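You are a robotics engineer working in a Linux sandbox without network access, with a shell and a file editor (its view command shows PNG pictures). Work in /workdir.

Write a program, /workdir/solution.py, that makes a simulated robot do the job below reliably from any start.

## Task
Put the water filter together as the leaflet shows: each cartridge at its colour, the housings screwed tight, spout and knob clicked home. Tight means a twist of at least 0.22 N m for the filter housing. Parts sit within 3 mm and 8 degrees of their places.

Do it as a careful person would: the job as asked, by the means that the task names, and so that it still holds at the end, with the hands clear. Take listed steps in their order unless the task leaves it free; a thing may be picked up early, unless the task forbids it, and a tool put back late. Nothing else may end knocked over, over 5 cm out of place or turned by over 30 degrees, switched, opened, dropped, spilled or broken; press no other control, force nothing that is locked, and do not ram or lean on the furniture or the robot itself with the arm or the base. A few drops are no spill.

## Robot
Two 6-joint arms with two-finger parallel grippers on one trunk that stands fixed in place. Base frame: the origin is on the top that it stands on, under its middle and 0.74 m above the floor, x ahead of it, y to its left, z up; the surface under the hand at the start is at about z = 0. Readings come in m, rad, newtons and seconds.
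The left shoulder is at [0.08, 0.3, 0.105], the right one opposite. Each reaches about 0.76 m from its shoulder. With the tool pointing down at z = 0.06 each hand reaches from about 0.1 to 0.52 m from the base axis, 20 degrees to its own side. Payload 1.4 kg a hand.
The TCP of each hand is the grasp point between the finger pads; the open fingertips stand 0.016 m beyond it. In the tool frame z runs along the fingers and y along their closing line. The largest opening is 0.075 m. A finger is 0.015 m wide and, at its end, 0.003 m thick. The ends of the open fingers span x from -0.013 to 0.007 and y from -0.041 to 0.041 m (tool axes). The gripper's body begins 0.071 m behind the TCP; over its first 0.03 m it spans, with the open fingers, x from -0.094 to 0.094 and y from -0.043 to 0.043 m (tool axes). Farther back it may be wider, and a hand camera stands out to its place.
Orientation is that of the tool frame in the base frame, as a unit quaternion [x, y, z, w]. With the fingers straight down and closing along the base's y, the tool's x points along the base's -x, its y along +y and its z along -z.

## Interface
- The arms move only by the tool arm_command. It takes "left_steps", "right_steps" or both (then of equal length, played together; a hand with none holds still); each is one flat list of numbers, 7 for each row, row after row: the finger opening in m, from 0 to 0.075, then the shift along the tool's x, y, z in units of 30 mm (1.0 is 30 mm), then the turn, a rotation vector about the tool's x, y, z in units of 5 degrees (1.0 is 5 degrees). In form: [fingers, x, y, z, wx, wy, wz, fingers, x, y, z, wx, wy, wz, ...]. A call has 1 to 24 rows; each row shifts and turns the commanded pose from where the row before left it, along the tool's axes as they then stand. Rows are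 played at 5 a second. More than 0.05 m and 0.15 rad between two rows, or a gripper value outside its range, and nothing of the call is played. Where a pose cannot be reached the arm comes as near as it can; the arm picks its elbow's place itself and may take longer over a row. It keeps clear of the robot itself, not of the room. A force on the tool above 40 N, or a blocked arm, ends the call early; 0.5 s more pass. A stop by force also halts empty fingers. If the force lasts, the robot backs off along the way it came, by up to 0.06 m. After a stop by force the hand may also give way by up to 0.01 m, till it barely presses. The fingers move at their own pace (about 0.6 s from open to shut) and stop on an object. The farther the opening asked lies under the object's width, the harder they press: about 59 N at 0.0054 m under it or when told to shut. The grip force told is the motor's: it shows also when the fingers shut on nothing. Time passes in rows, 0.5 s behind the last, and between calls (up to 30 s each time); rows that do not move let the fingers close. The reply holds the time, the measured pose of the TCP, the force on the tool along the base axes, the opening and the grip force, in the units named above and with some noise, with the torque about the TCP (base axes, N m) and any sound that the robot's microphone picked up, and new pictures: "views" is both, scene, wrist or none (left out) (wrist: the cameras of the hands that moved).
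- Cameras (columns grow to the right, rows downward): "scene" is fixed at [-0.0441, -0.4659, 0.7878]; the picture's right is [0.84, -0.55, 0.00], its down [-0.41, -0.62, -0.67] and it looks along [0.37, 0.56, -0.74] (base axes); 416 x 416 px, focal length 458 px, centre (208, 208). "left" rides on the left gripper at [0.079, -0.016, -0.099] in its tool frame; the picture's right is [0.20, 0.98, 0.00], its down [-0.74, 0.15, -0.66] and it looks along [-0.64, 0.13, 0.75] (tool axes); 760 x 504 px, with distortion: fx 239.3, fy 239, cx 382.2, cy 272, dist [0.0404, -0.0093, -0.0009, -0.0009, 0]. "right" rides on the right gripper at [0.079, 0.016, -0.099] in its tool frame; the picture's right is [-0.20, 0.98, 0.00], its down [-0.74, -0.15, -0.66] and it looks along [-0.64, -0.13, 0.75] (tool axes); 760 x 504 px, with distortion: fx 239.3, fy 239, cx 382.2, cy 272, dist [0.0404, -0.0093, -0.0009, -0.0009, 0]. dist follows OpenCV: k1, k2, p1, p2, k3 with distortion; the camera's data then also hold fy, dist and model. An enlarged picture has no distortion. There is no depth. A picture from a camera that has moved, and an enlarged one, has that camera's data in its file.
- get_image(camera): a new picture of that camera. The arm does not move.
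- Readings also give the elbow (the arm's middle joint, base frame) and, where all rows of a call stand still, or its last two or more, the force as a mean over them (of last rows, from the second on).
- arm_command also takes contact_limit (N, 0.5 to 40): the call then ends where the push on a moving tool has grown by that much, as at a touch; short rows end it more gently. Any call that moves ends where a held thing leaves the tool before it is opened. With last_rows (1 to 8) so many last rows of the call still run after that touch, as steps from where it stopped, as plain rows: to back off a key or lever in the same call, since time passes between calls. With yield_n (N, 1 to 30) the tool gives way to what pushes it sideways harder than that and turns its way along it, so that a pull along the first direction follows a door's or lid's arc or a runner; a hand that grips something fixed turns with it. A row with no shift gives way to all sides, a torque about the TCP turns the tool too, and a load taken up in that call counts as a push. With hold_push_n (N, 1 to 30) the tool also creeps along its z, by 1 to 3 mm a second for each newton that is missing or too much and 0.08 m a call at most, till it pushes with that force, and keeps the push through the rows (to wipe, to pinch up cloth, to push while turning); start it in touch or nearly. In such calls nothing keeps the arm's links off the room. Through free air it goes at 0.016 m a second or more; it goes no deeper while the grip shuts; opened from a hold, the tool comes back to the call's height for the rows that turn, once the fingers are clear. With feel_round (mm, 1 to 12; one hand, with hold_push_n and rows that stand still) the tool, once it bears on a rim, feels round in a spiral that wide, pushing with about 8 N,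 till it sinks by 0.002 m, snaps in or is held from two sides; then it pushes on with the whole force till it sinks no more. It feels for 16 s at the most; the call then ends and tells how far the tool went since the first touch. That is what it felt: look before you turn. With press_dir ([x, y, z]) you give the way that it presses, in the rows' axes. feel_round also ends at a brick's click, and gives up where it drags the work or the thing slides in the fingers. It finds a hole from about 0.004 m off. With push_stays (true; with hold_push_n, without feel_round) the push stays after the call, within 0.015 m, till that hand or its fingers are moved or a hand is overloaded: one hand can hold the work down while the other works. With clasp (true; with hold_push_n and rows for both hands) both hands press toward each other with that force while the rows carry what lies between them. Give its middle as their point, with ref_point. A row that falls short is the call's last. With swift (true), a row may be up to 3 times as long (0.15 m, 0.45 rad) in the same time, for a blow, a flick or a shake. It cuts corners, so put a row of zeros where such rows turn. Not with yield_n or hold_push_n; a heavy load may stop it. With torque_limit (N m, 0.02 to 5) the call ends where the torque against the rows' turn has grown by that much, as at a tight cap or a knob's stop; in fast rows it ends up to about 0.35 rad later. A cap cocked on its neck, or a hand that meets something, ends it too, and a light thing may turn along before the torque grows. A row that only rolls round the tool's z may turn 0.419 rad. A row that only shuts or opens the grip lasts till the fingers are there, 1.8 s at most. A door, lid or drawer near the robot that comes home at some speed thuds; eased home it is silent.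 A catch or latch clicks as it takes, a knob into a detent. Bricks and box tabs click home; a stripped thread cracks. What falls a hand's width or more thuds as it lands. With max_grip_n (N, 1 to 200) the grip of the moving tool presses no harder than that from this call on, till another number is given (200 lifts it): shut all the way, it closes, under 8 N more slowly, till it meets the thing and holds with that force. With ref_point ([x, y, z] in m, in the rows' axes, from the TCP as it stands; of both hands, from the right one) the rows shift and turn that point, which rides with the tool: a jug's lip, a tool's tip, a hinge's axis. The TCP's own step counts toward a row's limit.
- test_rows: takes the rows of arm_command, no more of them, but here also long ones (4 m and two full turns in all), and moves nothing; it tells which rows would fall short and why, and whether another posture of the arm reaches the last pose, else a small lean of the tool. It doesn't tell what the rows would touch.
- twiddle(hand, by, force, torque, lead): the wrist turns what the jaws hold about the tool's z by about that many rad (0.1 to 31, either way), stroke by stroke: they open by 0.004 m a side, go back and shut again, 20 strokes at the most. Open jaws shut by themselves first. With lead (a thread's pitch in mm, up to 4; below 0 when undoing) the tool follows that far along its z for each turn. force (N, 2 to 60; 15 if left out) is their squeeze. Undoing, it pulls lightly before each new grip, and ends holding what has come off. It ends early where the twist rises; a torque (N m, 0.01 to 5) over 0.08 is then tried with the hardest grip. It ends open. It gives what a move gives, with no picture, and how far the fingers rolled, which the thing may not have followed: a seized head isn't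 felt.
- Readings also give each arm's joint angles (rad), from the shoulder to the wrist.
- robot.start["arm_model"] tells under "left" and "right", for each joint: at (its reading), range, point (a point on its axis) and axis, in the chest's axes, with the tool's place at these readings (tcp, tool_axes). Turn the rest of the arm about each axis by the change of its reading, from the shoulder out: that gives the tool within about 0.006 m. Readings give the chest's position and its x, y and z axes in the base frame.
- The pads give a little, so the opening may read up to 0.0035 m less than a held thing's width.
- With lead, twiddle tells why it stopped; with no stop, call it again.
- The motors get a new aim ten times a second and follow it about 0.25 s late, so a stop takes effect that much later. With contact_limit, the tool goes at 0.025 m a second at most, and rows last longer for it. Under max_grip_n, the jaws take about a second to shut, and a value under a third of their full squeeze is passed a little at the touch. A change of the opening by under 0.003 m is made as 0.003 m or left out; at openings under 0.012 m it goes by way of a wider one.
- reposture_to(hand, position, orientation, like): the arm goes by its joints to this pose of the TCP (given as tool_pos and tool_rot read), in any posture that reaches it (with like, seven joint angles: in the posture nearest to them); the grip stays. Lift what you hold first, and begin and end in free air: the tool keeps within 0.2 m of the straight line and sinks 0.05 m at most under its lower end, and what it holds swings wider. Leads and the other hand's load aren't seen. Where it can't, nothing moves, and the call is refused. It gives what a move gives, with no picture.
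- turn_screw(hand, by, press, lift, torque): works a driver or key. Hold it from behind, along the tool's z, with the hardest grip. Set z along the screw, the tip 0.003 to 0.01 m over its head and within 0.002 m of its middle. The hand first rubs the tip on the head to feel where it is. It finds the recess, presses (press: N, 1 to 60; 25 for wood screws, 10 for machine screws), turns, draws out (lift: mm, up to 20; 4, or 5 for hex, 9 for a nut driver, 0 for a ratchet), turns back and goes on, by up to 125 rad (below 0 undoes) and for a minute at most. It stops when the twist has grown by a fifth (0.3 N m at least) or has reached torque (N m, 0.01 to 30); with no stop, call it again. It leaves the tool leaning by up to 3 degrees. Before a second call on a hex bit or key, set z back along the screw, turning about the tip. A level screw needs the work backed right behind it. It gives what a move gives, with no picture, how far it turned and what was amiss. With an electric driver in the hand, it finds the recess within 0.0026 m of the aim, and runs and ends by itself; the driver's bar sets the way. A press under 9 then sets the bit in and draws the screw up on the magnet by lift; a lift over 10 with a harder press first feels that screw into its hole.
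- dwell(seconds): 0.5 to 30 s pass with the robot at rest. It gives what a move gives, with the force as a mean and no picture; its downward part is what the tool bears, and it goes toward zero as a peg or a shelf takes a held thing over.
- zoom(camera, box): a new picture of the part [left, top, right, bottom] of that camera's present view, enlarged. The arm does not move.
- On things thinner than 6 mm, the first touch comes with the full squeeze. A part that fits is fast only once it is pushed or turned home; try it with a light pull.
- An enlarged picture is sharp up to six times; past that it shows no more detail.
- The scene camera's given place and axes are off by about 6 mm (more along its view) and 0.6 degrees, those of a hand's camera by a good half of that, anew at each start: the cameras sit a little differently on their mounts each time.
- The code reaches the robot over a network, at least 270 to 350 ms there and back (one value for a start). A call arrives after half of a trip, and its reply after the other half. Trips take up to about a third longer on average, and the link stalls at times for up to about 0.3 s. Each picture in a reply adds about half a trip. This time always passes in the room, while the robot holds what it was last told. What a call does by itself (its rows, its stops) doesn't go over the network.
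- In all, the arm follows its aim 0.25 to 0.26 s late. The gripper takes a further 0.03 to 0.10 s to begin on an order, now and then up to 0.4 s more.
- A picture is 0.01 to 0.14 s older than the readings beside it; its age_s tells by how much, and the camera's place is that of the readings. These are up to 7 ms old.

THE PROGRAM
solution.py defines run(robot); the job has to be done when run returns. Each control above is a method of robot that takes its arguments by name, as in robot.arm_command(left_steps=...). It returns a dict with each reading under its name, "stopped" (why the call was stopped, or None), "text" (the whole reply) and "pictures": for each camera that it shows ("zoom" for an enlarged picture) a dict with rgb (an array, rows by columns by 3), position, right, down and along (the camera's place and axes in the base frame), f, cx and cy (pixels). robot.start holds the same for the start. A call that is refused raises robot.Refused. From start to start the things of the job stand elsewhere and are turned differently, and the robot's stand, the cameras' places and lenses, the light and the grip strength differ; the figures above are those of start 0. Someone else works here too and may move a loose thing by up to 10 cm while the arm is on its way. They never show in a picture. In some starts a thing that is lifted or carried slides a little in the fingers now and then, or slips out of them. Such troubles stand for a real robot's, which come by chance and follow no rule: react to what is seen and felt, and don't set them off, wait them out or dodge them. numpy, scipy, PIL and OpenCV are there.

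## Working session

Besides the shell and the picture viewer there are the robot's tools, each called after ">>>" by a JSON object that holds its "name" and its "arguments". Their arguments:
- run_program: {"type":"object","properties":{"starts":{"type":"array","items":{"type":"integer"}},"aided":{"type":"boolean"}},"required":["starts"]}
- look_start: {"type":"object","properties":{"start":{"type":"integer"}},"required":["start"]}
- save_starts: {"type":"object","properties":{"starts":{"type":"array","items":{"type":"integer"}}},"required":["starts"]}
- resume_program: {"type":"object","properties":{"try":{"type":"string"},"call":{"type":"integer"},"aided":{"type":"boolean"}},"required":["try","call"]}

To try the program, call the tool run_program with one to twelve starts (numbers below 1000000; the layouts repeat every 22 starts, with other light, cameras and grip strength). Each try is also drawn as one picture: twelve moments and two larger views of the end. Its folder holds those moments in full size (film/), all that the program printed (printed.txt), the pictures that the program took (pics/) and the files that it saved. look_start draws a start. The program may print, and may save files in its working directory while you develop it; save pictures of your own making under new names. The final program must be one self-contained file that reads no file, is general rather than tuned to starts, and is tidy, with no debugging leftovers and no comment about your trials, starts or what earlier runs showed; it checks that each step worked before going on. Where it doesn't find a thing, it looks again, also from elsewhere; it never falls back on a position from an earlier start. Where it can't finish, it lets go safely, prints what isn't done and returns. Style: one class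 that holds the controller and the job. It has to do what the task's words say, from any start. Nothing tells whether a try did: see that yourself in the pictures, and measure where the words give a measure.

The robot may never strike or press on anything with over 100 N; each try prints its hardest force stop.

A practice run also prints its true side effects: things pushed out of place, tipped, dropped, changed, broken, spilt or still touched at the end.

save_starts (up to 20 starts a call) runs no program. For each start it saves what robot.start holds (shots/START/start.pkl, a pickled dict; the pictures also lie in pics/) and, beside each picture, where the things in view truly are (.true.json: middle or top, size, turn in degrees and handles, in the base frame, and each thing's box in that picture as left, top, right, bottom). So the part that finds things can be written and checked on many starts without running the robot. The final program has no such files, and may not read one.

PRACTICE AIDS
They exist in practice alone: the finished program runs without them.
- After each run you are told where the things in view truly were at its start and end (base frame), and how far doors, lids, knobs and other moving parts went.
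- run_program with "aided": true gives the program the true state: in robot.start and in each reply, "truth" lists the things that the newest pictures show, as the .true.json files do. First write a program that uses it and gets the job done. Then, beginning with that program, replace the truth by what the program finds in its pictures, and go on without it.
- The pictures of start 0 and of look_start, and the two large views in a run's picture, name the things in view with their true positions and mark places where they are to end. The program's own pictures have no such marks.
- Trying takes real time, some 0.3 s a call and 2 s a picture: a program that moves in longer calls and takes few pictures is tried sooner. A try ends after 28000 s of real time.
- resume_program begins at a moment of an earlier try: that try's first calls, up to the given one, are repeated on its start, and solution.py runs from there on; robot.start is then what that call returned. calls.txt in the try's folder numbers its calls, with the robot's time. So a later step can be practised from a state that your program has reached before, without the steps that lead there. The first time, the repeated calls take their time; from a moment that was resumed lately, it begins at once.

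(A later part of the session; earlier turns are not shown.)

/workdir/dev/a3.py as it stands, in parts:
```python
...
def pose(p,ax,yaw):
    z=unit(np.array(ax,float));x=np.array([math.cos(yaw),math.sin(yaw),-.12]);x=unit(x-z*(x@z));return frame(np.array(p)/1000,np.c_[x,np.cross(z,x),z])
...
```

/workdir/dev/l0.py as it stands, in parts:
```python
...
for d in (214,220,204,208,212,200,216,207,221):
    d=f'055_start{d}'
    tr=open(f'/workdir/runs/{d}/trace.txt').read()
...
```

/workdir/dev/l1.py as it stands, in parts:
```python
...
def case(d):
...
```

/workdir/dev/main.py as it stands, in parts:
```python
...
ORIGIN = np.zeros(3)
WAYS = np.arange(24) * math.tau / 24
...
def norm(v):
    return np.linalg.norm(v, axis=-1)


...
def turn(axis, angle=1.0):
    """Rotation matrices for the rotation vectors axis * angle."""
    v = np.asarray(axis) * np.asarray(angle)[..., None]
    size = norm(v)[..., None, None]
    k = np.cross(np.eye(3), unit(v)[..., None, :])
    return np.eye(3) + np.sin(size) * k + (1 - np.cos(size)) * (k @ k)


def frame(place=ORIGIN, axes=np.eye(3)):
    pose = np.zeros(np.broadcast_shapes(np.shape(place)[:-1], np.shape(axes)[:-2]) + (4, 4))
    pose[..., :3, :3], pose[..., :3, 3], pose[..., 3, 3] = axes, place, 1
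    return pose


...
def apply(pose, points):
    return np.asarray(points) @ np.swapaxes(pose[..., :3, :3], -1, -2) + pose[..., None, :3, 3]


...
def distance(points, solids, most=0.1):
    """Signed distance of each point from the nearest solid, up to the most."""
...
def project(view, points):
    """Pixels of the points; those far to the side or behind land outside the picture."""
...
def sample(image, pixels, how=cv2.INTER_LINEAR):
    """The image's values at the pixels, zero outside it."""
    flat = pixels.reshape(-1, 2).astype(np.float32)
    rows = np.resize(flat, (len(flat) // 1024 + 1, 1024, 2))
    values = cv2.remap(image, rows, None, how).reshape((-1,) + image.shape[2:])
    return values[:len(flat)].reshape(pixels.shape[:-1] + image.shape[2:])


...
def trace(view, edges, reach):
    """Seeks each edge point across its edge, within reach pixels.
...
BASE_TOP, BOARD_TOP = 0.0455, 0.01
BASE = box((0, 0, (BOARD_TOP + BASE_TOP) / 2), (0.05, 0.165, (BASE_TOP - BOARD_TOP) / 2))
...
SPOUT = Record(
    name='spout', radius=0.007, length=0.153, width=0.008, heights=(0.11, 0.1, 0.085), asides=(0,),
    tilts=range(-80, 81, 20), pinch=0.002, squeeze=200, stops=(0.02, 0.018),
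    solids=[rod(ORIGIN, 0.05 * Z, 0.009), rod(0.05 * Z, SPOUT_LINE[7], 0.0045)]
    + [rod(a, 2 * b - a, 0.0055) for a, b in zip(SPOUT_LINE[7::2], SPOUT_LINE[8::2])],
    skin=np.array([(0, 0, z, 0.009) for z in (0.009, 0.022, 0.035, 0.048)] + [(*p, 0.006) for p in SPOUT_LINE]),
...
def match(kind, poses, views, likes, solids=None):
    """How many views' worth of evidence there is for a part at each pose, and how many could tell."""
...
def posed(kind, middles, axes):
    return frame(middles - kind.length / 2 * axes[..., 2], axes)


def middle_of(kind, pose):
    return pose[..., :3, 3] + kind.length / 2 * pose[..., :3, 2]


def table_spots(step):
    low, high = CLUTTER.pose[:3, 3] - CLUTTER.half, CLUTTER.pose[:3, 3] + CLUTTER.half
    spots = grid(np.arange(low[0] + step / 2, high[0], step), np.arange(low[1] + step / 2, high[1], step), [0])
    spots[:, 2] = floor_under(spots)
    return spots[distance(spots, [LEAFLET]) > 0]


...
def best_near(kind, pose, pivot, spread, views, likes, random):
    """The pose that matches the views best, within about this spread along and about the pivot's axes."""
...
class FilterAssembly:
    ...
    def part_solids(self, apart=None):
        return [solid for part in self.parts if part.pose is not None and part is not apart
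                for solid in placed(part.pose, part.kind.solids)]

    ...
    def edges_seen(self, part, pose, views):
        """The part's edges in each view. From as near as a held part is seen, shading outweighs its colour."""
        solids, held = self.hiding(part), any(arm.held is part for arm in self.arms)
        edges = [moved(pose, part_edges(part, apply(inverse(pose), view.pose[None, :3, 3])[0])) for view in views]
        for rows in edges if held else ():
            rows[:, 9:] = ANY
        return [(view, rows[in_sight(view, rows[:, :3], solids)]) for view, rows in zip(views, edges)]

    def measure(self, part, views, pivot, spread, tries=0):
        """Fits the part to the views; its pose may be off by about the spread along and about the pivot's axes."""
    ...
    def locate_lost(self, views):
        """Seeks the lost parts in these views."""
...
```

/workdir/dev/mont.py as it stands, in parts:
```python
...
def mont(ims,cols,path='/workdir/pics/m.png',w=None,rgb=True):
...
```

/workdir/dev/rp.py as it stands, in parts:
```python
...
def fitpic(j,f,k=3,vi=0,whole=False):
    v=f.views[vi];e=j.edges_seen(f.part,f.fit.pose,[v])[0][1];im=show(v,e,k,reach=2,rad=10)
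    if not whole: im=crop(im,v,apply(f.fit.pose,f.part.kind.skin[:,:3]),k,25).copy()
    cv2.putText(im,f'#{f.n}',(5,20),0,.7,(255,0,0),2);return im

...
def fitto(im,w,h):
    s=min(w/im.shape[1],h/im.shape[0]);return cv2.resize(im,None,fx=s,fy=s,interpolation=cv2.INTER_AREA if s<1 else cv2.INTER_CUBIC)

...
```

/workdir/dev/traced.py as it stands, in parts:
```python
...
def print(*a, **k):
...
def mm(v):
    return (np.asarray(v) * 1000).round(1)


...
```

```bash
cd /workdir/dev; cat > l2.py <<'E'
from l1 import *
def leaning(j,part,views):
    kind=part.kind;others=j.part_solids(part)
    spots=table_spots(0.004);spots=spots[(distance(spots,[BASE])<0.09)]
    spots[:,2]=BOARD_TOP
    likes=j.likes(part,views,others+[BASE]);out=[]
    for lean in (0.2,0.4):
      for sign in (1,-1):
        h=0.007+0.07*math.sin(lean)
        axes=np.vstack([turn(Z,np.arange(48)*math.tau/48)@turn(X,side*(math.pi/2+sign*lean))@turn(Z,roll) for side in (1,-1) for roll in (-0.5,0,0.5)])
        pts=(spots+h*Z)[:,None]
        shown=sum(np.maximum(sample(like,project(view,pts)),-0.5).mean(1) for view,like in zip(views,likes))
        best=np.argsort(-shown)[:150]
        poses=posed(kind,(spots[best]+h*Z)[:,None],axes).reshape(-1,4,4)
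        low=apply(poses,kind.skin[::3,:3])
        gap=distance(low,[BASE]).min(-1)
        poses=poses[(gap>0.0)&(gap<0.02)]
        if not len(poses): continue
        p=poses[np.argmax(match(kind,poses,views,likes)[0])]
        p=best_near(kind,p,frame(middle_of(kind,p),p[:3,:3]),np.array([.004,.004,.004,.08,.08,.3]),views,likes,j.random)
        out.append(p)
    return out
if __name__=='__main__':
  ims=[]
  for d in (sys.argv[2:] or D):
    d=d if 'start' in d else '055_start'+d
    j,sp,views,true,t=case(d);j.hush=[]
    j.guesses=lambda part,views:leaning(j,part,views)
    for n in eval(sys.argv[1]):
        sp.pose=None;t0=time.time();j.fits=[]
        j.locate_lost(views[:n])
        def err(p): return mm(middle_of(SPOUT,p)+0.029*p[:3,0]+0.0025*p[:3,2]-true)
        print(d[4:],n,'found' if sp.pose is not None else 'no',err(sp.pose) if sp.pose is not None else '',t[1],f'{time.time()-t0:.1f}s',' | '.join(f'e{norm(err(f.fit.pose)):.0f} t{math.degrees(math.acos(f.fit.pose[2,2])):.0f} sh{f.fit.share:.2f} {f.fit.score:.1f}/{f.fit.telling:.1f}{"" if f.fit.sound else "U"}' for f in j.fits),flush=True)
    f=min(j.fits,key=lambda f:norm(err(f.fit.pose)))
    for vi in (1,2,3,4):
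        try: ims.append(fitto(fitpic(j,f,3,min(vi,len(f.views)-1)),380,250))
        except Exception as e: ims.append(np.zeros((10,10,3),np.uint8))
  ims=[cv2.copyMakeBorder(i,0,250-i.shape[0],0,380-i.shape[1],0) for i in ims];mont(ims,4)
E
python l2.py "(3,5,7)" 214 220 204 208 216 2>&1 | cut -c1-220
```

```text
start214 3 no  119 2.3s e351 t90 sh0.48 0.4/0.6 | e333 t87 sh0.50 0.4/0.6 | e50 t109 sh0.29 -0.1/1.8U | e60 t67 sh0.34 0.3/1.8U
start214 5 found [19.1 15.6  9.4] 119 4.3s e109 t104 sh0.33 0.3/3.0U | e11 t71 sh0.41 -1.1/2.2U | e26 t116 sh0.43 1.3/3.0 | e75 t65 sh0.30 0.0/3.0U
start214 7 found [12.   9.3  5.4] 119 4.0s e109 t103 sh0.34 0.4/3.0U | e63 t81 sh0.31 0.1/3.6U | e16 t116 sh0.44 1.7/3.6 | e74 t65 sh0.30 -0.0/3.6U
start220 3 found [-1.5 -0.7 -0.7] 109 1.9s e2 t108 sh0.51 0.8/1.2 | e10 t81 sh0.30 0.0/1.2U | e2 t109 sh0.70 1.6/1.2 | e62 t73 sh0.37 0.3/1.2U
start220 5 found [1.7 4.8 6.9] 109 2.7s e70 t100 sh0.28 -0.1/1.8U | e12 t91 sh0.41 0.6/1.8U | e9 t112 sh0.46 1.3/2.4 | e62 t74 sh0.40 0.6/1.8U
start220 7 found [1.5 5.1 7.2] 109 4.1s e21 t104 sh0.45 1.5/3.0 | e22 t91 sh0.38 0.8/3.0U | e9 t112 sh0.49 1.9/3.0 | e59 t66 sh0.38 0.7/2.4U
start204 3 found [-28.4  34.6  15.9] 67 2.7s e39 t107 sh0.39 0.4/1.2U | e37 t68 sh0.68 1.5/1.2 | e43 t103 sh0.40 0.4/1.2U | e48 t68 sh0.69 1.6/1.2
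start204 5 found [-27.9  32.8  12. ] 67 3.8s e41 t107 sh0.38 0.6/2.4U | e52 t67 sh0.65 2.8/2.4 | e45 t110 sh0.36 0.5/2.4U | e45 t67 sh0.68 3.0/2.4
start204 7 found [-27.   27.3   5.3] 67 5.0s e39 t110 sh0.31 0.1/3.0U | e52 t71 sh0.54 2.4/3.0 | e45 t111 sh0.36 0.6/3.0U | e39 t67 sh0.70 4.0/3.0
start208 3 no  72 2.7s e318 t103 sh0.32 0.4/1.3U | e327 t85 sh0.42 0.7/1.8 | e52 t118 sh0.51 0.8/1.2 | e60 t66 sh0.27 -0.2/1.8U
start208 5 found [14.6 -4.9 36.4] 72 4.1s e26 t94 sh0.35 0.4/2.4U | e80 t85 sh0.21 0.1/0.7U | e60 t104 sh0.33 0.3/2.4U | e40 t71 sh0.48 1.5/2.4
start208 7 no  72 6.0s e26 t94 sh0.36 0.9/2.5U | e44 t73 sh0.19 -1.6/4.2U | e43 t107 sh0.32 0.3/3.6U | e42 t71 sh0.37 0.9/3.6U
start216 3 found [-1.3 -0.2 -8.8] 106 2.7s e9 t105 sh0.63 2.0/1.8 | e54 t76 sh0.35 0.3/1.8U | e16 t105 sh0.51 1.3/1.8 | e30 t69 sh0.42 0.7/1.8U
start216 5 found [-1.3 -0.5 -9.6] 106 3.8s e10 t105 sh0.61 3.1/3.0 | e51 t77 sh0.30 -0.0/3.0U | e13 t109 sh0.40 1.0/3.0U | e29 t72 sh0.42 1.2/3.0U
start216 7 found [ -0.7  -0.5 -10.9] 106 5.2s e11 t104 sh0.56 3.6/4.2 | e20 t75 sh0.35 0.6/4.2U | e55 t107 sh0.32 0.2/4.2U | e31 t71 sh0.32 0.2/4.2U
```

View /workdir/pics/m.png

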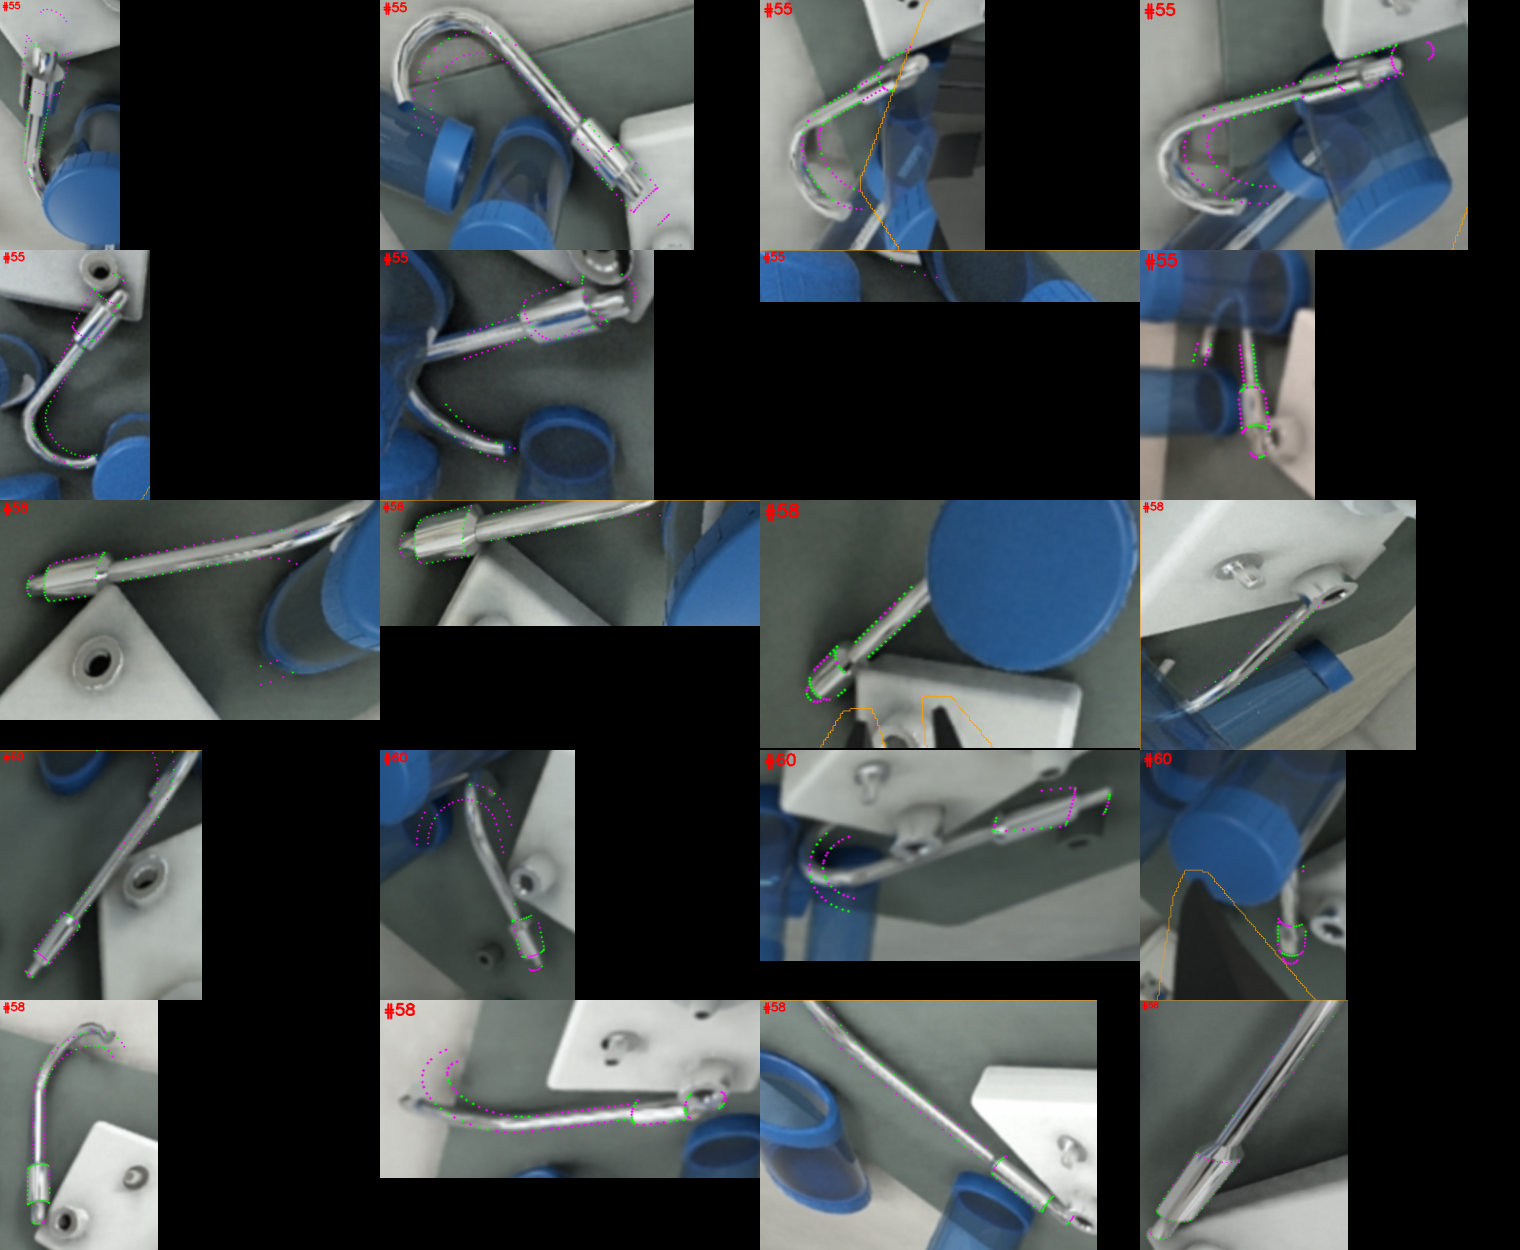

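```bash
cd /workdir/dev; sed -n 336,500p main.py; cat > l3.py <<'E'
from l1 import *
ims=[]
for d,vi in ((214,2),(216,2),(220,2),(208,2),(204,4),(212,2)):
    j,sp,views,true,t=case(f'055_start{d}');v=views[vi]
    like=j.likes(sp,[v],j.part_solids(sp)+[BASE])[0]
    im=np.clip(v.image,0,255).astype(np.uint8)
    light=np.log(v.image.mean(-1)+10).astype(np.float32)
    g=cv2.morphologyEx(light,cv2.MORPH_GRADIENT,np.ones((3,3),np.uint8))
    g=cv2.morphologyEx(cv2.morphologyEx(g,cv2.MORPH_CLOSE,np.ones((5,5),np.uint8)),cv2.MORPH_OPEN,np.ones((5,5),np.uint8))
    for a in (im,np.repeat(((like+1)*127).astype(np.uint8)[...,None],3,2),np.repeat(np.clip(g*600,0,255).astype(np.uint8)[...,None],3,2)): ims.append(np.ascontiguousarray(a[:300,100:620]))
mont(ims,3)
E
python l3.py
```

```text
def new_view(picture):
    left, _, right = np.linalg.svd(np.c_[picture['right'], picture['down'], picture['along']])
    return Record(image=cv2.GaussianBlur(picture['rgb'].astype(np.float32), (0, 0), 0.6),
                  pose=frame(picture['position'], left @ right), bend=picture.get('dist'),
                  focal=np.array([picture['f'], picture.get('fy', picture['f'])]),
                  centre=np.array([picture['cx'], picture['cy']]) - 0.5,
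                  free=np.ones(picture['rgb'].shape[:2], np.uint8), solids=[])


def project(view, points):
    """Pixels of the points; those far to the side or behind land outside the picture."""
    local = (points - view.pose[:3, 3]) @ view.pose[:3, :3]
    depth = np.maximum(local[..., 2], 0.25 * norm(local[..., :2]) + 1e-9)
    x, y = local[..., 0] / depth, local[..., 1] / depth
    if view.bend is not None:
        k1, k2, p1, p2, _ = view.bend
        r2 = np.minimum(x * x + y * y, 4.5)
        scale = 1 + r2 * (k1 + r2 * k2)
        x, y = x * scale + 2 * p1 * x * y + p2 * (r2 + 2 * x * x), y * scale + p1 * (r2 + 2 * y * y) + 2 * p2 * x * y
    return np.stack([x, y], -1) * view.focal + view.centre


def sample(image, pixels, how=cv2.INTER_LINEAR):
    """The image's values at the pixels, zero outside it."""
    flat = pixels.reshape(-1, 2).astype(np.float32)
    rows = np.resize(flat, (len(flat) // 1024 + 1, 1024, 2))
    values = cv2.remap(image, rows, None, how).reshape((-1,) + image.shape[2:])
    return values[:len(flat)].reshape(pixels.shape[:-1] + image.shape[2:])


def mask_hand(view, opening):
    """Marks what the camera's own hand covers; the view's pose is that in the tool frame."""
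    palm = grid((-0.1, -0.04, 0.009), np.linspace(-1, 1, 7) * (opening / 2 + 0.031), (-0.061, -0.09))
    for piece in finger_points(opening) + [palm]:
        cv2.fillConvexPoly(view.free, cv2.convexHull(project(view, piece).astype(np.int32)), 0)
    view.free = cv2.erode(view.free, np.ones((7, 7), np.uint8))


def in_sight(view, points, solids=()):
    return (sample(view.free, project(view, points), cv2.INTER_NEAREST) > 0) \
        & ~hidden(view.pose[:3, 3], points, view.solids + list(solids))


def edge_rows(points, tangents, outward, colour, keep=True):
    """Edge points as rows: place, direction, the way out of the thing, colour weights."""
    rows = np.hstack(np.broadcast_arrays(points, tangents, outward, colour))
    return rows[np.broadcast_to(keep, len(rows))]


def line(a, b, count, outward, colour, keep=True):
    shares = (np.arange(count)[:, None] + 0.5) / count
    return edge_rows(a + shares * (b - a), unit(b - a), outward, colour, keep)


def spokes(count):
    angles = np.arange(count) * math.tau / count
    return np.c_[np.cos(angles), np.sin(angles), 0 * angles]


def circle(middle, radius, count, colour, keep=True):
    out = spokes(count)
    return edge_rows(middle + radius * out, np.cross(Z, out), out, colour, keep)


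def grazing(a, b, radius, eye, side):
    """The normal with which a ray from the eye grazes a rod, on the side that is given."""
    along = unit(b - a)
    to_eye = eye - a - along * ((eye - a) @ along)
    across = unit(np.cross(along, to_eye))
    share = min(radius / norm(to_eye), 1.0)
    return unit(to_eye) * share + across * math.copysign(math.sqrt(1 - share ** 2), across @ side)


def slab_outline(slab, rounding, corner, eye, spacing, colour):
    """The outline of an upright box with rounded edges, without its corners."""
    rows = []
    for across, along in ((X, Y), (Y, X)):
        half = along * (slab.half @ along - corner)
        for face in (across, -across):
            for lid in (Z, -Z):
                middle = slab.pose[:3, 3] + (face + lid) * (slab.half - rounding)
                out = grazing(middle - half, middle + half, rounding, eye, face + lid)
                rows.append(line(middle - half + rounding * out, middle + half + rounding * out,
                                 int(2 * norm(half) / spacing), out, colour, out @ face >= 0 and out @ lid >= 0))
    return np.vstack(rows)


def moved(pose, edges):
    axes = pose[:3, :3].T
    return np.hstack([apply(pose, edges[:, :3]), edges[:, 3:6] @ axes, edges[:, 6:9] @ axes, edges[:, 9:]])


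def trace(view, edges, reach):
    """Seeks each edge point across its edge, within reach pixels.

    Gives by how many pixels the edge lies off, how that changes with the point's place, and
    whether an edge was there.
    """
    pixels = project(view, edges[:, :3])
    slopes = (project(view, edges[:, None, :3] + 1e-5 * np.eye(3)) - pixels[:, None]) / 1e-5
    along = unit(np.einsum('nk,nkj->nj', edges[:, 3:6], slopes))
    across = along[:, ::-1] * [1, -1]
    across *= np.where(np.einsum('nk,nkj,nj->n', edges[:, 6:9], slopes, across) < 0, -1, 1)[:, None]
    offsets = np.arange(-reach - 1.5, reach + 1.6, 0.5)
    cuts = pixels[:, None] + offsets[:, None] * across[:, None]
    strip = sum(sample(view.image, cuts + k * along[:, None]) for k in (-1, 0, 1)) / 3
    profile = dot(strip, edges[:, None, 9:])
    fall = np.where(edges[:, 9:].any(1)[:, None], profile[:, :-4] - profile[:, 4:], norm(strip[:, :-4] - strip[:, 4:]))
    offsets = offsets[3:-3]
    peak = (fall[:, 1:-1] >= fall[:, :-2]) & (fall[:, 1:-1] > fall[:, 2:])
    merit = np.where(peak, fall[:, 1:-1] / (abs(profile[:, 3:-3]) + 25), 0) / (1 + 0.5 * (offsets / reach) ** 2)
    best = np.argmax(merit >= np.where(edges[:, 9:].any(1), 0.6, 1)[:, None] * merit.max(1, keepdims=True), 1)
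    rows = np.arange(len(best))
    before, at, after = (fall[rows, best + i] for i in range(3))
    off = offsets[best] + 0.25 * np.clip((before - after) / np.minimum(before - 2 * at + after, -1e-6), -1, 1)
    return off, np.einsum('nkj,nj->nk', slopes, across), peak[rows, best] & (at > 10)


def fit_pose(pose, prior, doubt, evidence, reaches, sign=1):
    """Lays edges on pictures by moving a thing (sign 1) or the camera (sign -1).

    evidence(pose, reach) lists views with the edges that they should show. The prior pose and its
    covariance hold what the pictures leave open. Blur may make a thing look a little larger or smaller,
    so that is fitted as a seventh unknown.
    """
    prior_weight = np.diag([0.0] * 6 + [2.0 if sign > 0 else 1e9])
    prior_weight[:6, :6] = np.linalg.inv(doubt)
    for reach in reaches:
        offs, slopes, expected = [np.zeros(0)], [np.zeros((0, 6))], 0
        for view, edges in evidence(pose, reach):
            if len(edges):
                off, slope, found = trace(view, edges, reach)
                offs.append(off[found])
                slopes.append(sign * np.hstack([slope, np.cross(edges[:, :3] - pose[:3, 3], slope)])[found])
                expected += len(edges)
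        off, slope = np.concatenate(offs), np.insert(np.vstack(slopes), 6, 1, 1)
        step, home = np.zeros(7), np.r_[step_between(pose, prior), 0]
        for scale in (reach, reach / 2, reach / 4, reach / 4):
            trust = 1 / (1 + ((off - slope @ step) / scale) ** 2) / max(0.8, reach / 3) ** 2
            weight = slope.T @ (trust[:, None] * slope)
            step = np.linalg.solve(weight + prior_weight, slope.T @ (trust * off) + prior_weight @ home)
        pose = nudged(pose, step[:6])
    left = off - slope @ step
    good, away = int(np.sum(abs(left) < reaches[-1] / 2)), np.r_[step_between(prior, pose), step[6]]
    support = np.sum(2.5 / (1 + (left / 0.8) ** 2)) - expected - away @ prior_weight @ away
    return Record(pose=pose, weight=weight[:6, :6], pull=slope.T[:6] @ (trust * left), good=good,
                  share=good / max(expected, 1), support=support)


def best_move(view, edges, moves, width):
    """Of these rigid moves, the one that lays the edges on the most contrast, width pixels to each side."""
    rays = edges[:, :3] - view.pose[:3, 3]
    out = unit(np.cross(rays, edges[:, 3:6]))
    out *= (np.sign(dot(out, edges[:, 6:9])) * width * norm(rays) / view.focal[0])[:, None]
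    scores = []
    for batch in np.array_split(moves, len(moves) // 1000 + 1):
        pixels = [project(view, apply(batch, edges[:, :3] + side * out)) for side in (-1, 1)]
        inner, outer = (dot(sample(view.image, p), edges[:, 9:]) for p in pixels)
        free = sample(view.free, pixels[0], cv2.INTER_NEAREST) * sample(view.free, pixels[1], cv2.INTER_NEAREST)
        scores.append(np.sum(np.clip(inner - outer, -30, 50) * free, 1))
    return moves[np.argmax(np.concatenate(scores))]
```

View /workdir/pics/m.png

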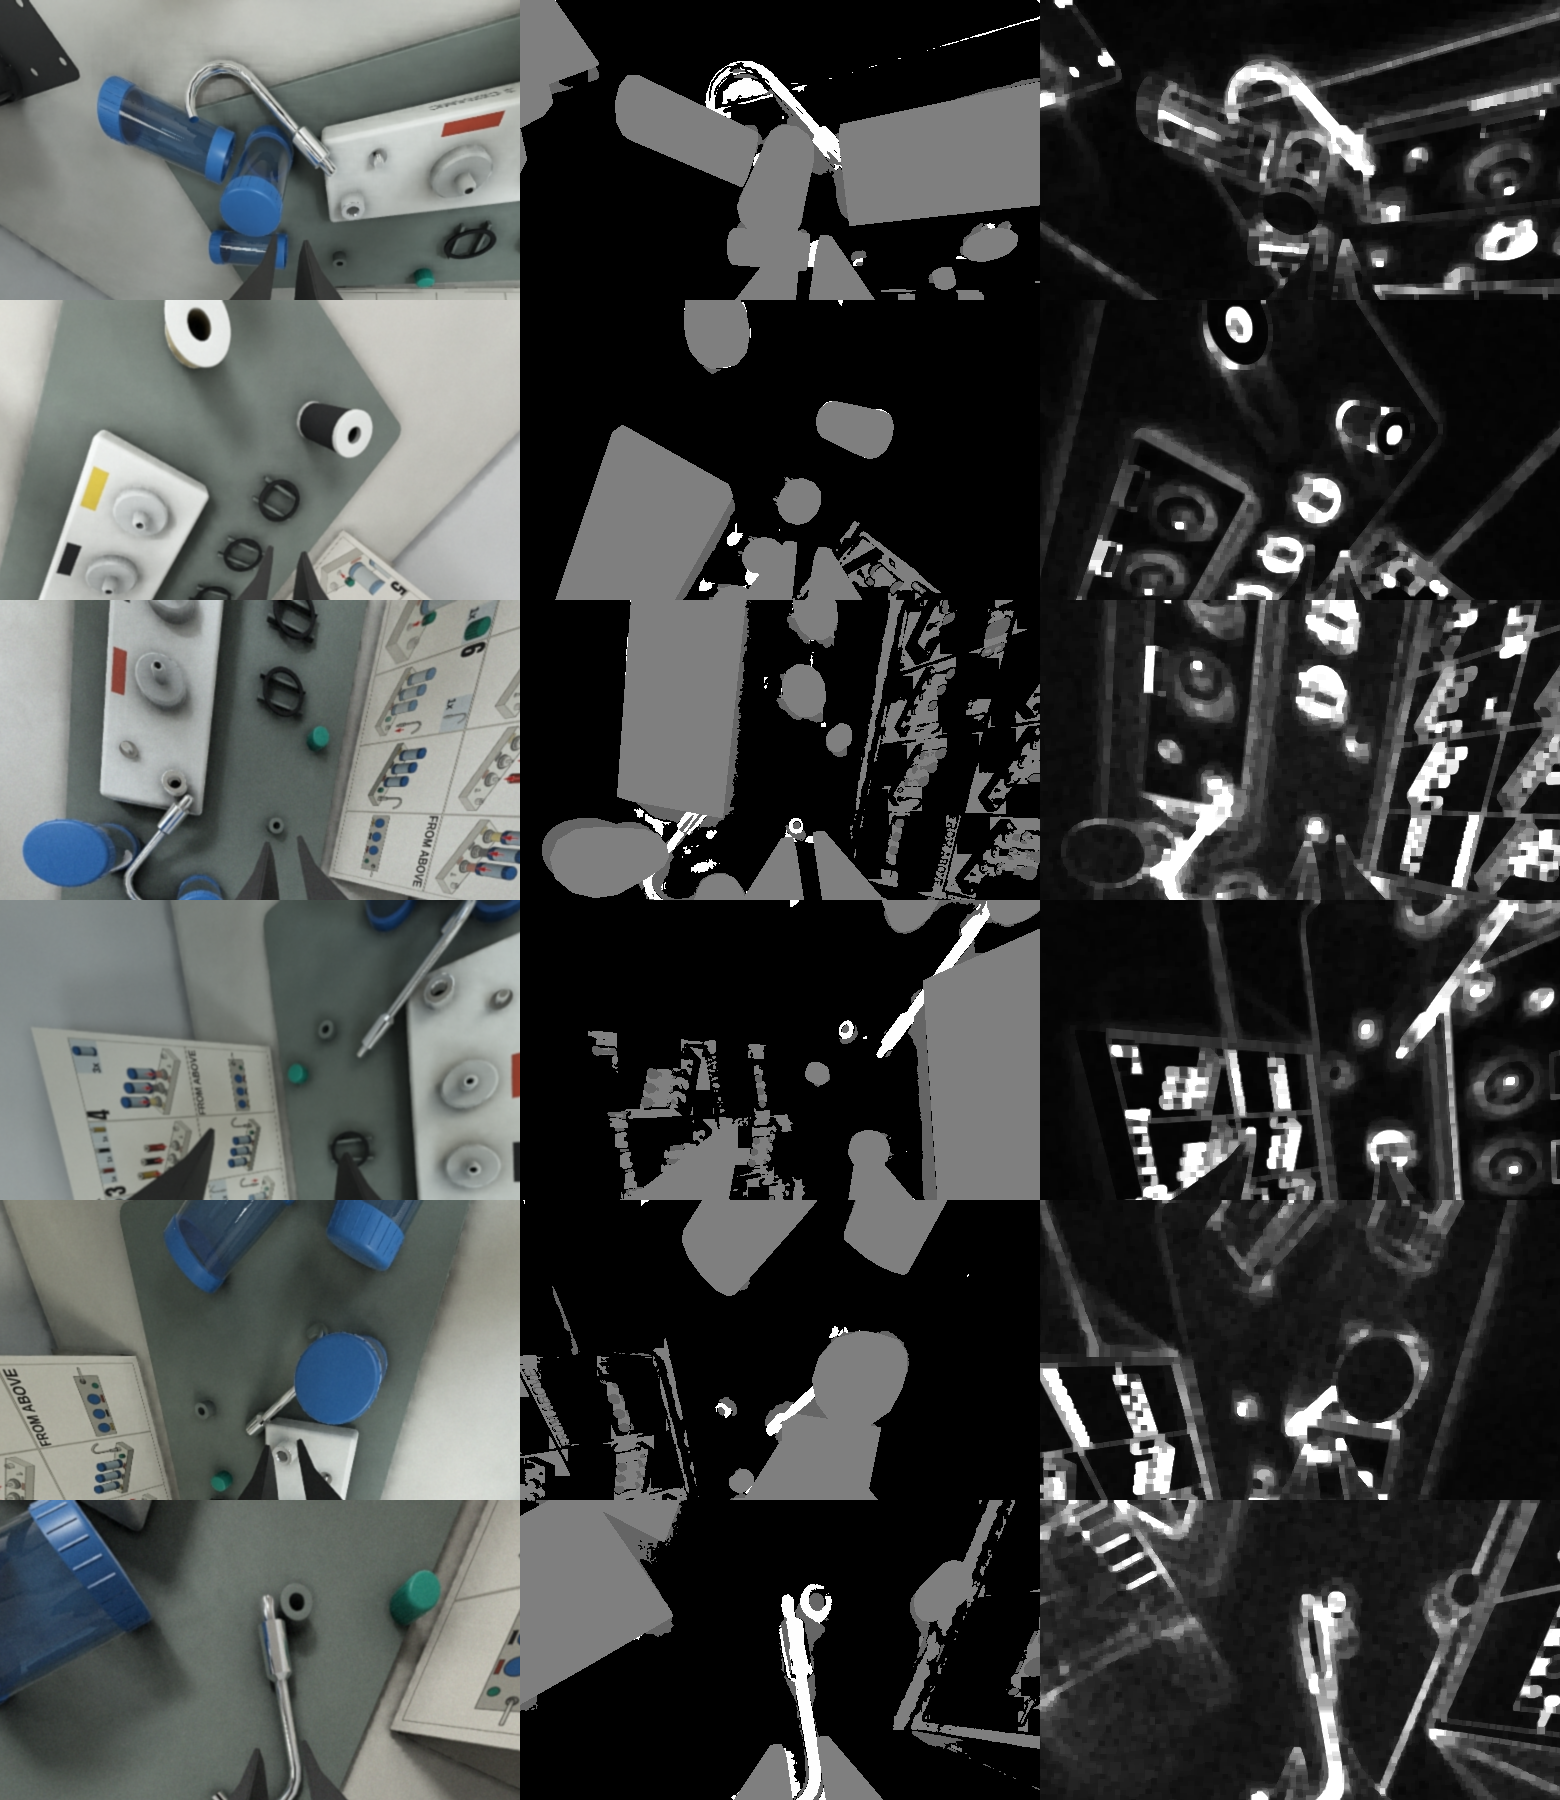

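```bash
cd /workdir/dev; grep -n "^WAYS" main.py; cat > l4.py <<'E'
from l1 import *
def clearest(j,part,poses,views):
    def explained(pose):
        traces=[trace(view,edges,2) for view,edges in j.edges_seen(part,pose,views) if len(edges)]
        return sum(np.sum(found&(abs(off)<1.5)) for off,_,found in traces)
    return max(poses,key=explained)
def leaning(j,part,views):
    kind=part.kind;others=j.part_solids(part)
    spots=table_spots(0.004);spots=spots[(distance(spots,[BASE])<0.09)]
    spots[:,2]=BOARD_TOP
    likes=j.likes(part,views,others+[BASE]);out=[]
    for sign in (1,-1):
      allp=[]
      for lean in (0.2,0.4):
        h=0.007+0.07*math.sin(lean)
        axes=(turn(Z,np.arange(48)*math.tau/48)[:,None]@turn(X,math.pi/2+sign*lean)@turn(Z,WAYS[::3])).reshape(-1,3,3)
        pts=(spots+h*Z)[:,None]
        shown=sum(np.maximum(sample(like,project(view,pts)),-0.5).mean(1) for view,like in zip(views,likes))
        best=np.argsort(-shown)[:150]
        poses=posed(kind,(spots[best]+h*Z)[:,None],axes).reshape(-1,4,4)
        low=apply(poses,kind.skin[::3,:3])
        gap=distance(low,[BASE]).min(-1)
        allp.append(poses[(gap>0.0)&(gap<0.02)&(low[...,2].min(-1)>-0.003)])
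      poses=np.vstack(allp)
      p=poses[np.argmax(match(kind,poses,views,likes)[0])]
      p=best_near(kind,p,frame(middle_of(kind,p),p[:3,:3]),np.array([.004,.004,.004,.08,.08,.3]),views,likes,j.random)
      slides,rolls=frame(np.linspace(-.021,.021,15)[:,None]*Z),frame(ORIGIN,turn(Z,WAYS))
      for _ in range(2):
        part.pose=p
        p=j.measure(part,views,frame(middle_of(kind,p)),[.003]*3+[.1]*3).pose
        for moves in (slides,rolls): p=clearest(j,part,p@moves,views)
      out.append(p)
    j.fits=[]
    return out
if __name__=='__main__':
  ims=[]
  for d in (sys.argv[2:] or D):
    d=d if 'start' in d else '055_start'+d
    j,sp,views,true,t=case(d);j.hush=[]
    j.guesses=lambda part,views:leaning(j,part,views)
    for n in eval(sys.argv[1]):
        sp.pose=None;t0=time.time();j.fits=[]
        j.locate_lost(views[:n])
        def err(p): return mm(middle_of(SPOUT,p)+0.029*p[:3,0]+0.0025*p[:3,2]-true)
        print(d[4:],n,'found' if sp.pose is not None else 'no',err(sp.pose) if sp.pose is not None else '',t[1],f'{time.time()-t0:.1f}s',' | '.join(f'e{norm(err(f.fit.pose)):.0f} t{math.degrees(math.acos(f.fit.pose[2,2])):.0f} sh{f.fit.share:.2f} {f.fit.score:.1f}/{f.fit.telling:.1f}{"" if f.fit.sound else "U"}' for f in j.fits),flush=True)
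    f=min(j.fits,key=lambda f:norm(err(f.fit.pose)))
    for vi in (1,2,3,4):
        try: ims.append(fitto(fitpic(j,f,3,min(vi,len(f.views)-1)),380,250))
        except Exception as e: ims.append(np.zeros((10,10,3),np.uint8))
  ims=[cv2.copyMakeBorder(i,0,250-i.shape[0],0,380-i.shape[1],0) for i in ims];mont(ims,4)
E
python l4.py "(2,3,4,5,7)" 214 220 204 208 216 2>&1 | cut -c1-220
```

```text
17:WAYS = np.arange(24) * math.tau / 24
start214 2 no  119 7.4s e334 t104 sh0.44 0.3/0.6 | e303 t95 sh0.33 0.1/0.6U
start214 3 found [-8.5 10.   6.1] 119 11.0s e14 t120 sh0.51 1.2/1.8 | e71 t61 sh0.40 0.6/1.8U
start214 4 no  119 14.0s e6 t118 sh0.69 0.7/2.0 | e30 t67 sh0.40 0.8/2.4U
start214 5 no  119 23.1s e5 t118 sh0.70 0.6/2.5 | e69 t64 sh0.33 0.3/3.0U
start214 7 no  119 33.0s e6 t118 sh0.68 1.0/2.6 | e12 t62 sh0.41 0.5/2.3U
start220 2 no  109 7.6s e58 t107 sh0.71 0.8/0.6 | e29 t74 sh0.54 0.5/0.6
start220 3 no  109 12.0s e16 t114 sh0.53 0.9/1.2 | e64 t76 sh0.48 0.7/1.2
start220 4 found [-2.3 -1.5 -0.8] 109 16.4s e3 t110 sh0.65 2.1/1.8 | e63 t73 sh0.43 0.8/1.8
start220 5 found [-2.3 -1.6 -0.8] 109 21.1s e3 t110 sh0.67 2.9/2.4 | e49 t73 sh0.47 1.0/1.8
start220 7 found [2.4 4.  4.1] 109 26.6s e6 t111 sh0.52 2.2/3.0 | e66 t72 sh0.45 1.2/2.4
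start204 2 found [-16.4  39.   37.1] 67 8.2s e54 t111 sh0.44 0.3/0.6 | e56 t66 sh0.87 1.1/0.6
start204 3 found [ 0.6 -3.6  4. ] 67 11.7s e19 t112 sh0.36 0.4/1.8U | e5 t68 sh0.72 2.5/1.8
start204 4 found [-1.5 -2.8  0.8] 67 14.6s e26 t106 sh0.46 1.0/1.8 | e3 t67 sh0.79 3.9/2.4
start204 5 found [-2.5 -2.1 -0.1] 67 15.4s e29 t107 sh0.40 0.8/2.4U | e3 t67 sh0.79 4.9/3.0
start204 7 found [-2.5 27.  48.8] 67 20.4s e27 t116 sh0.42 1.2/3.0U | e56 t68 sh0.59 3.5/3.6
start208 2 no  72 9.0s e314 t96 sh0.37 -0.0/1.0U | e2 t67 sh0.47 0.3/0.6
start208 3 found [-3.7  0.3 -2.3] 72 11.9s e326 t95 sh0.45 -0.2/1.0U | e4 t72 sh0.71 1.6/1.2
start208 4 found [-3.6  0.  -1.8] 72 13.5s e55 t102 sh0.37 0.4/1.8U | e4 t72 sh0.71 2.5/1.8
start208 5 found [-2.3 -1.5 -0.1] 72 17.4s e34 t94 sh0.47 1.3/2.4 | e3 t73 sh0.70 3.2/2.4
start208 7 found [-2.1 -1.7 -0.2] 72 24.6s e34 t108 sh0.34 0.4/3.6U | e3 t72 sh0.69 4.7/3.6
start216 2 found [-1.2  0.2 -9. ] 106 6.2s e9 t106 sh0.72 1.7/1.2 | e20 t66 sh0.47 0.7/1.2
start216 3 found [-2.7 -1.  -1.5] 106 10.8s e3 t105 sh0.70 2.4/1.8 | e34 t68 sh0.42 0.7/1.8U
start216 4 found [-1.2 -0.2 -9.1] 106 13.2s e9 t105 sh0.60 2.4/2.4 | e21 t76 sh0.44 1.2/2.4
start216 5 found [-3.2 -1.3 -1.9] 106 16.6s e4 t105 sh0.68 3.8/3.0 | e25 t72 sh0.42 1.2/3.0U
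start216 7 found [-1.5 -0.6 -8.6] 106 22.3s e9 t105 sh0.57 3.8/4.2 | e29 t72 sh0.36 0.9/4.2U
```

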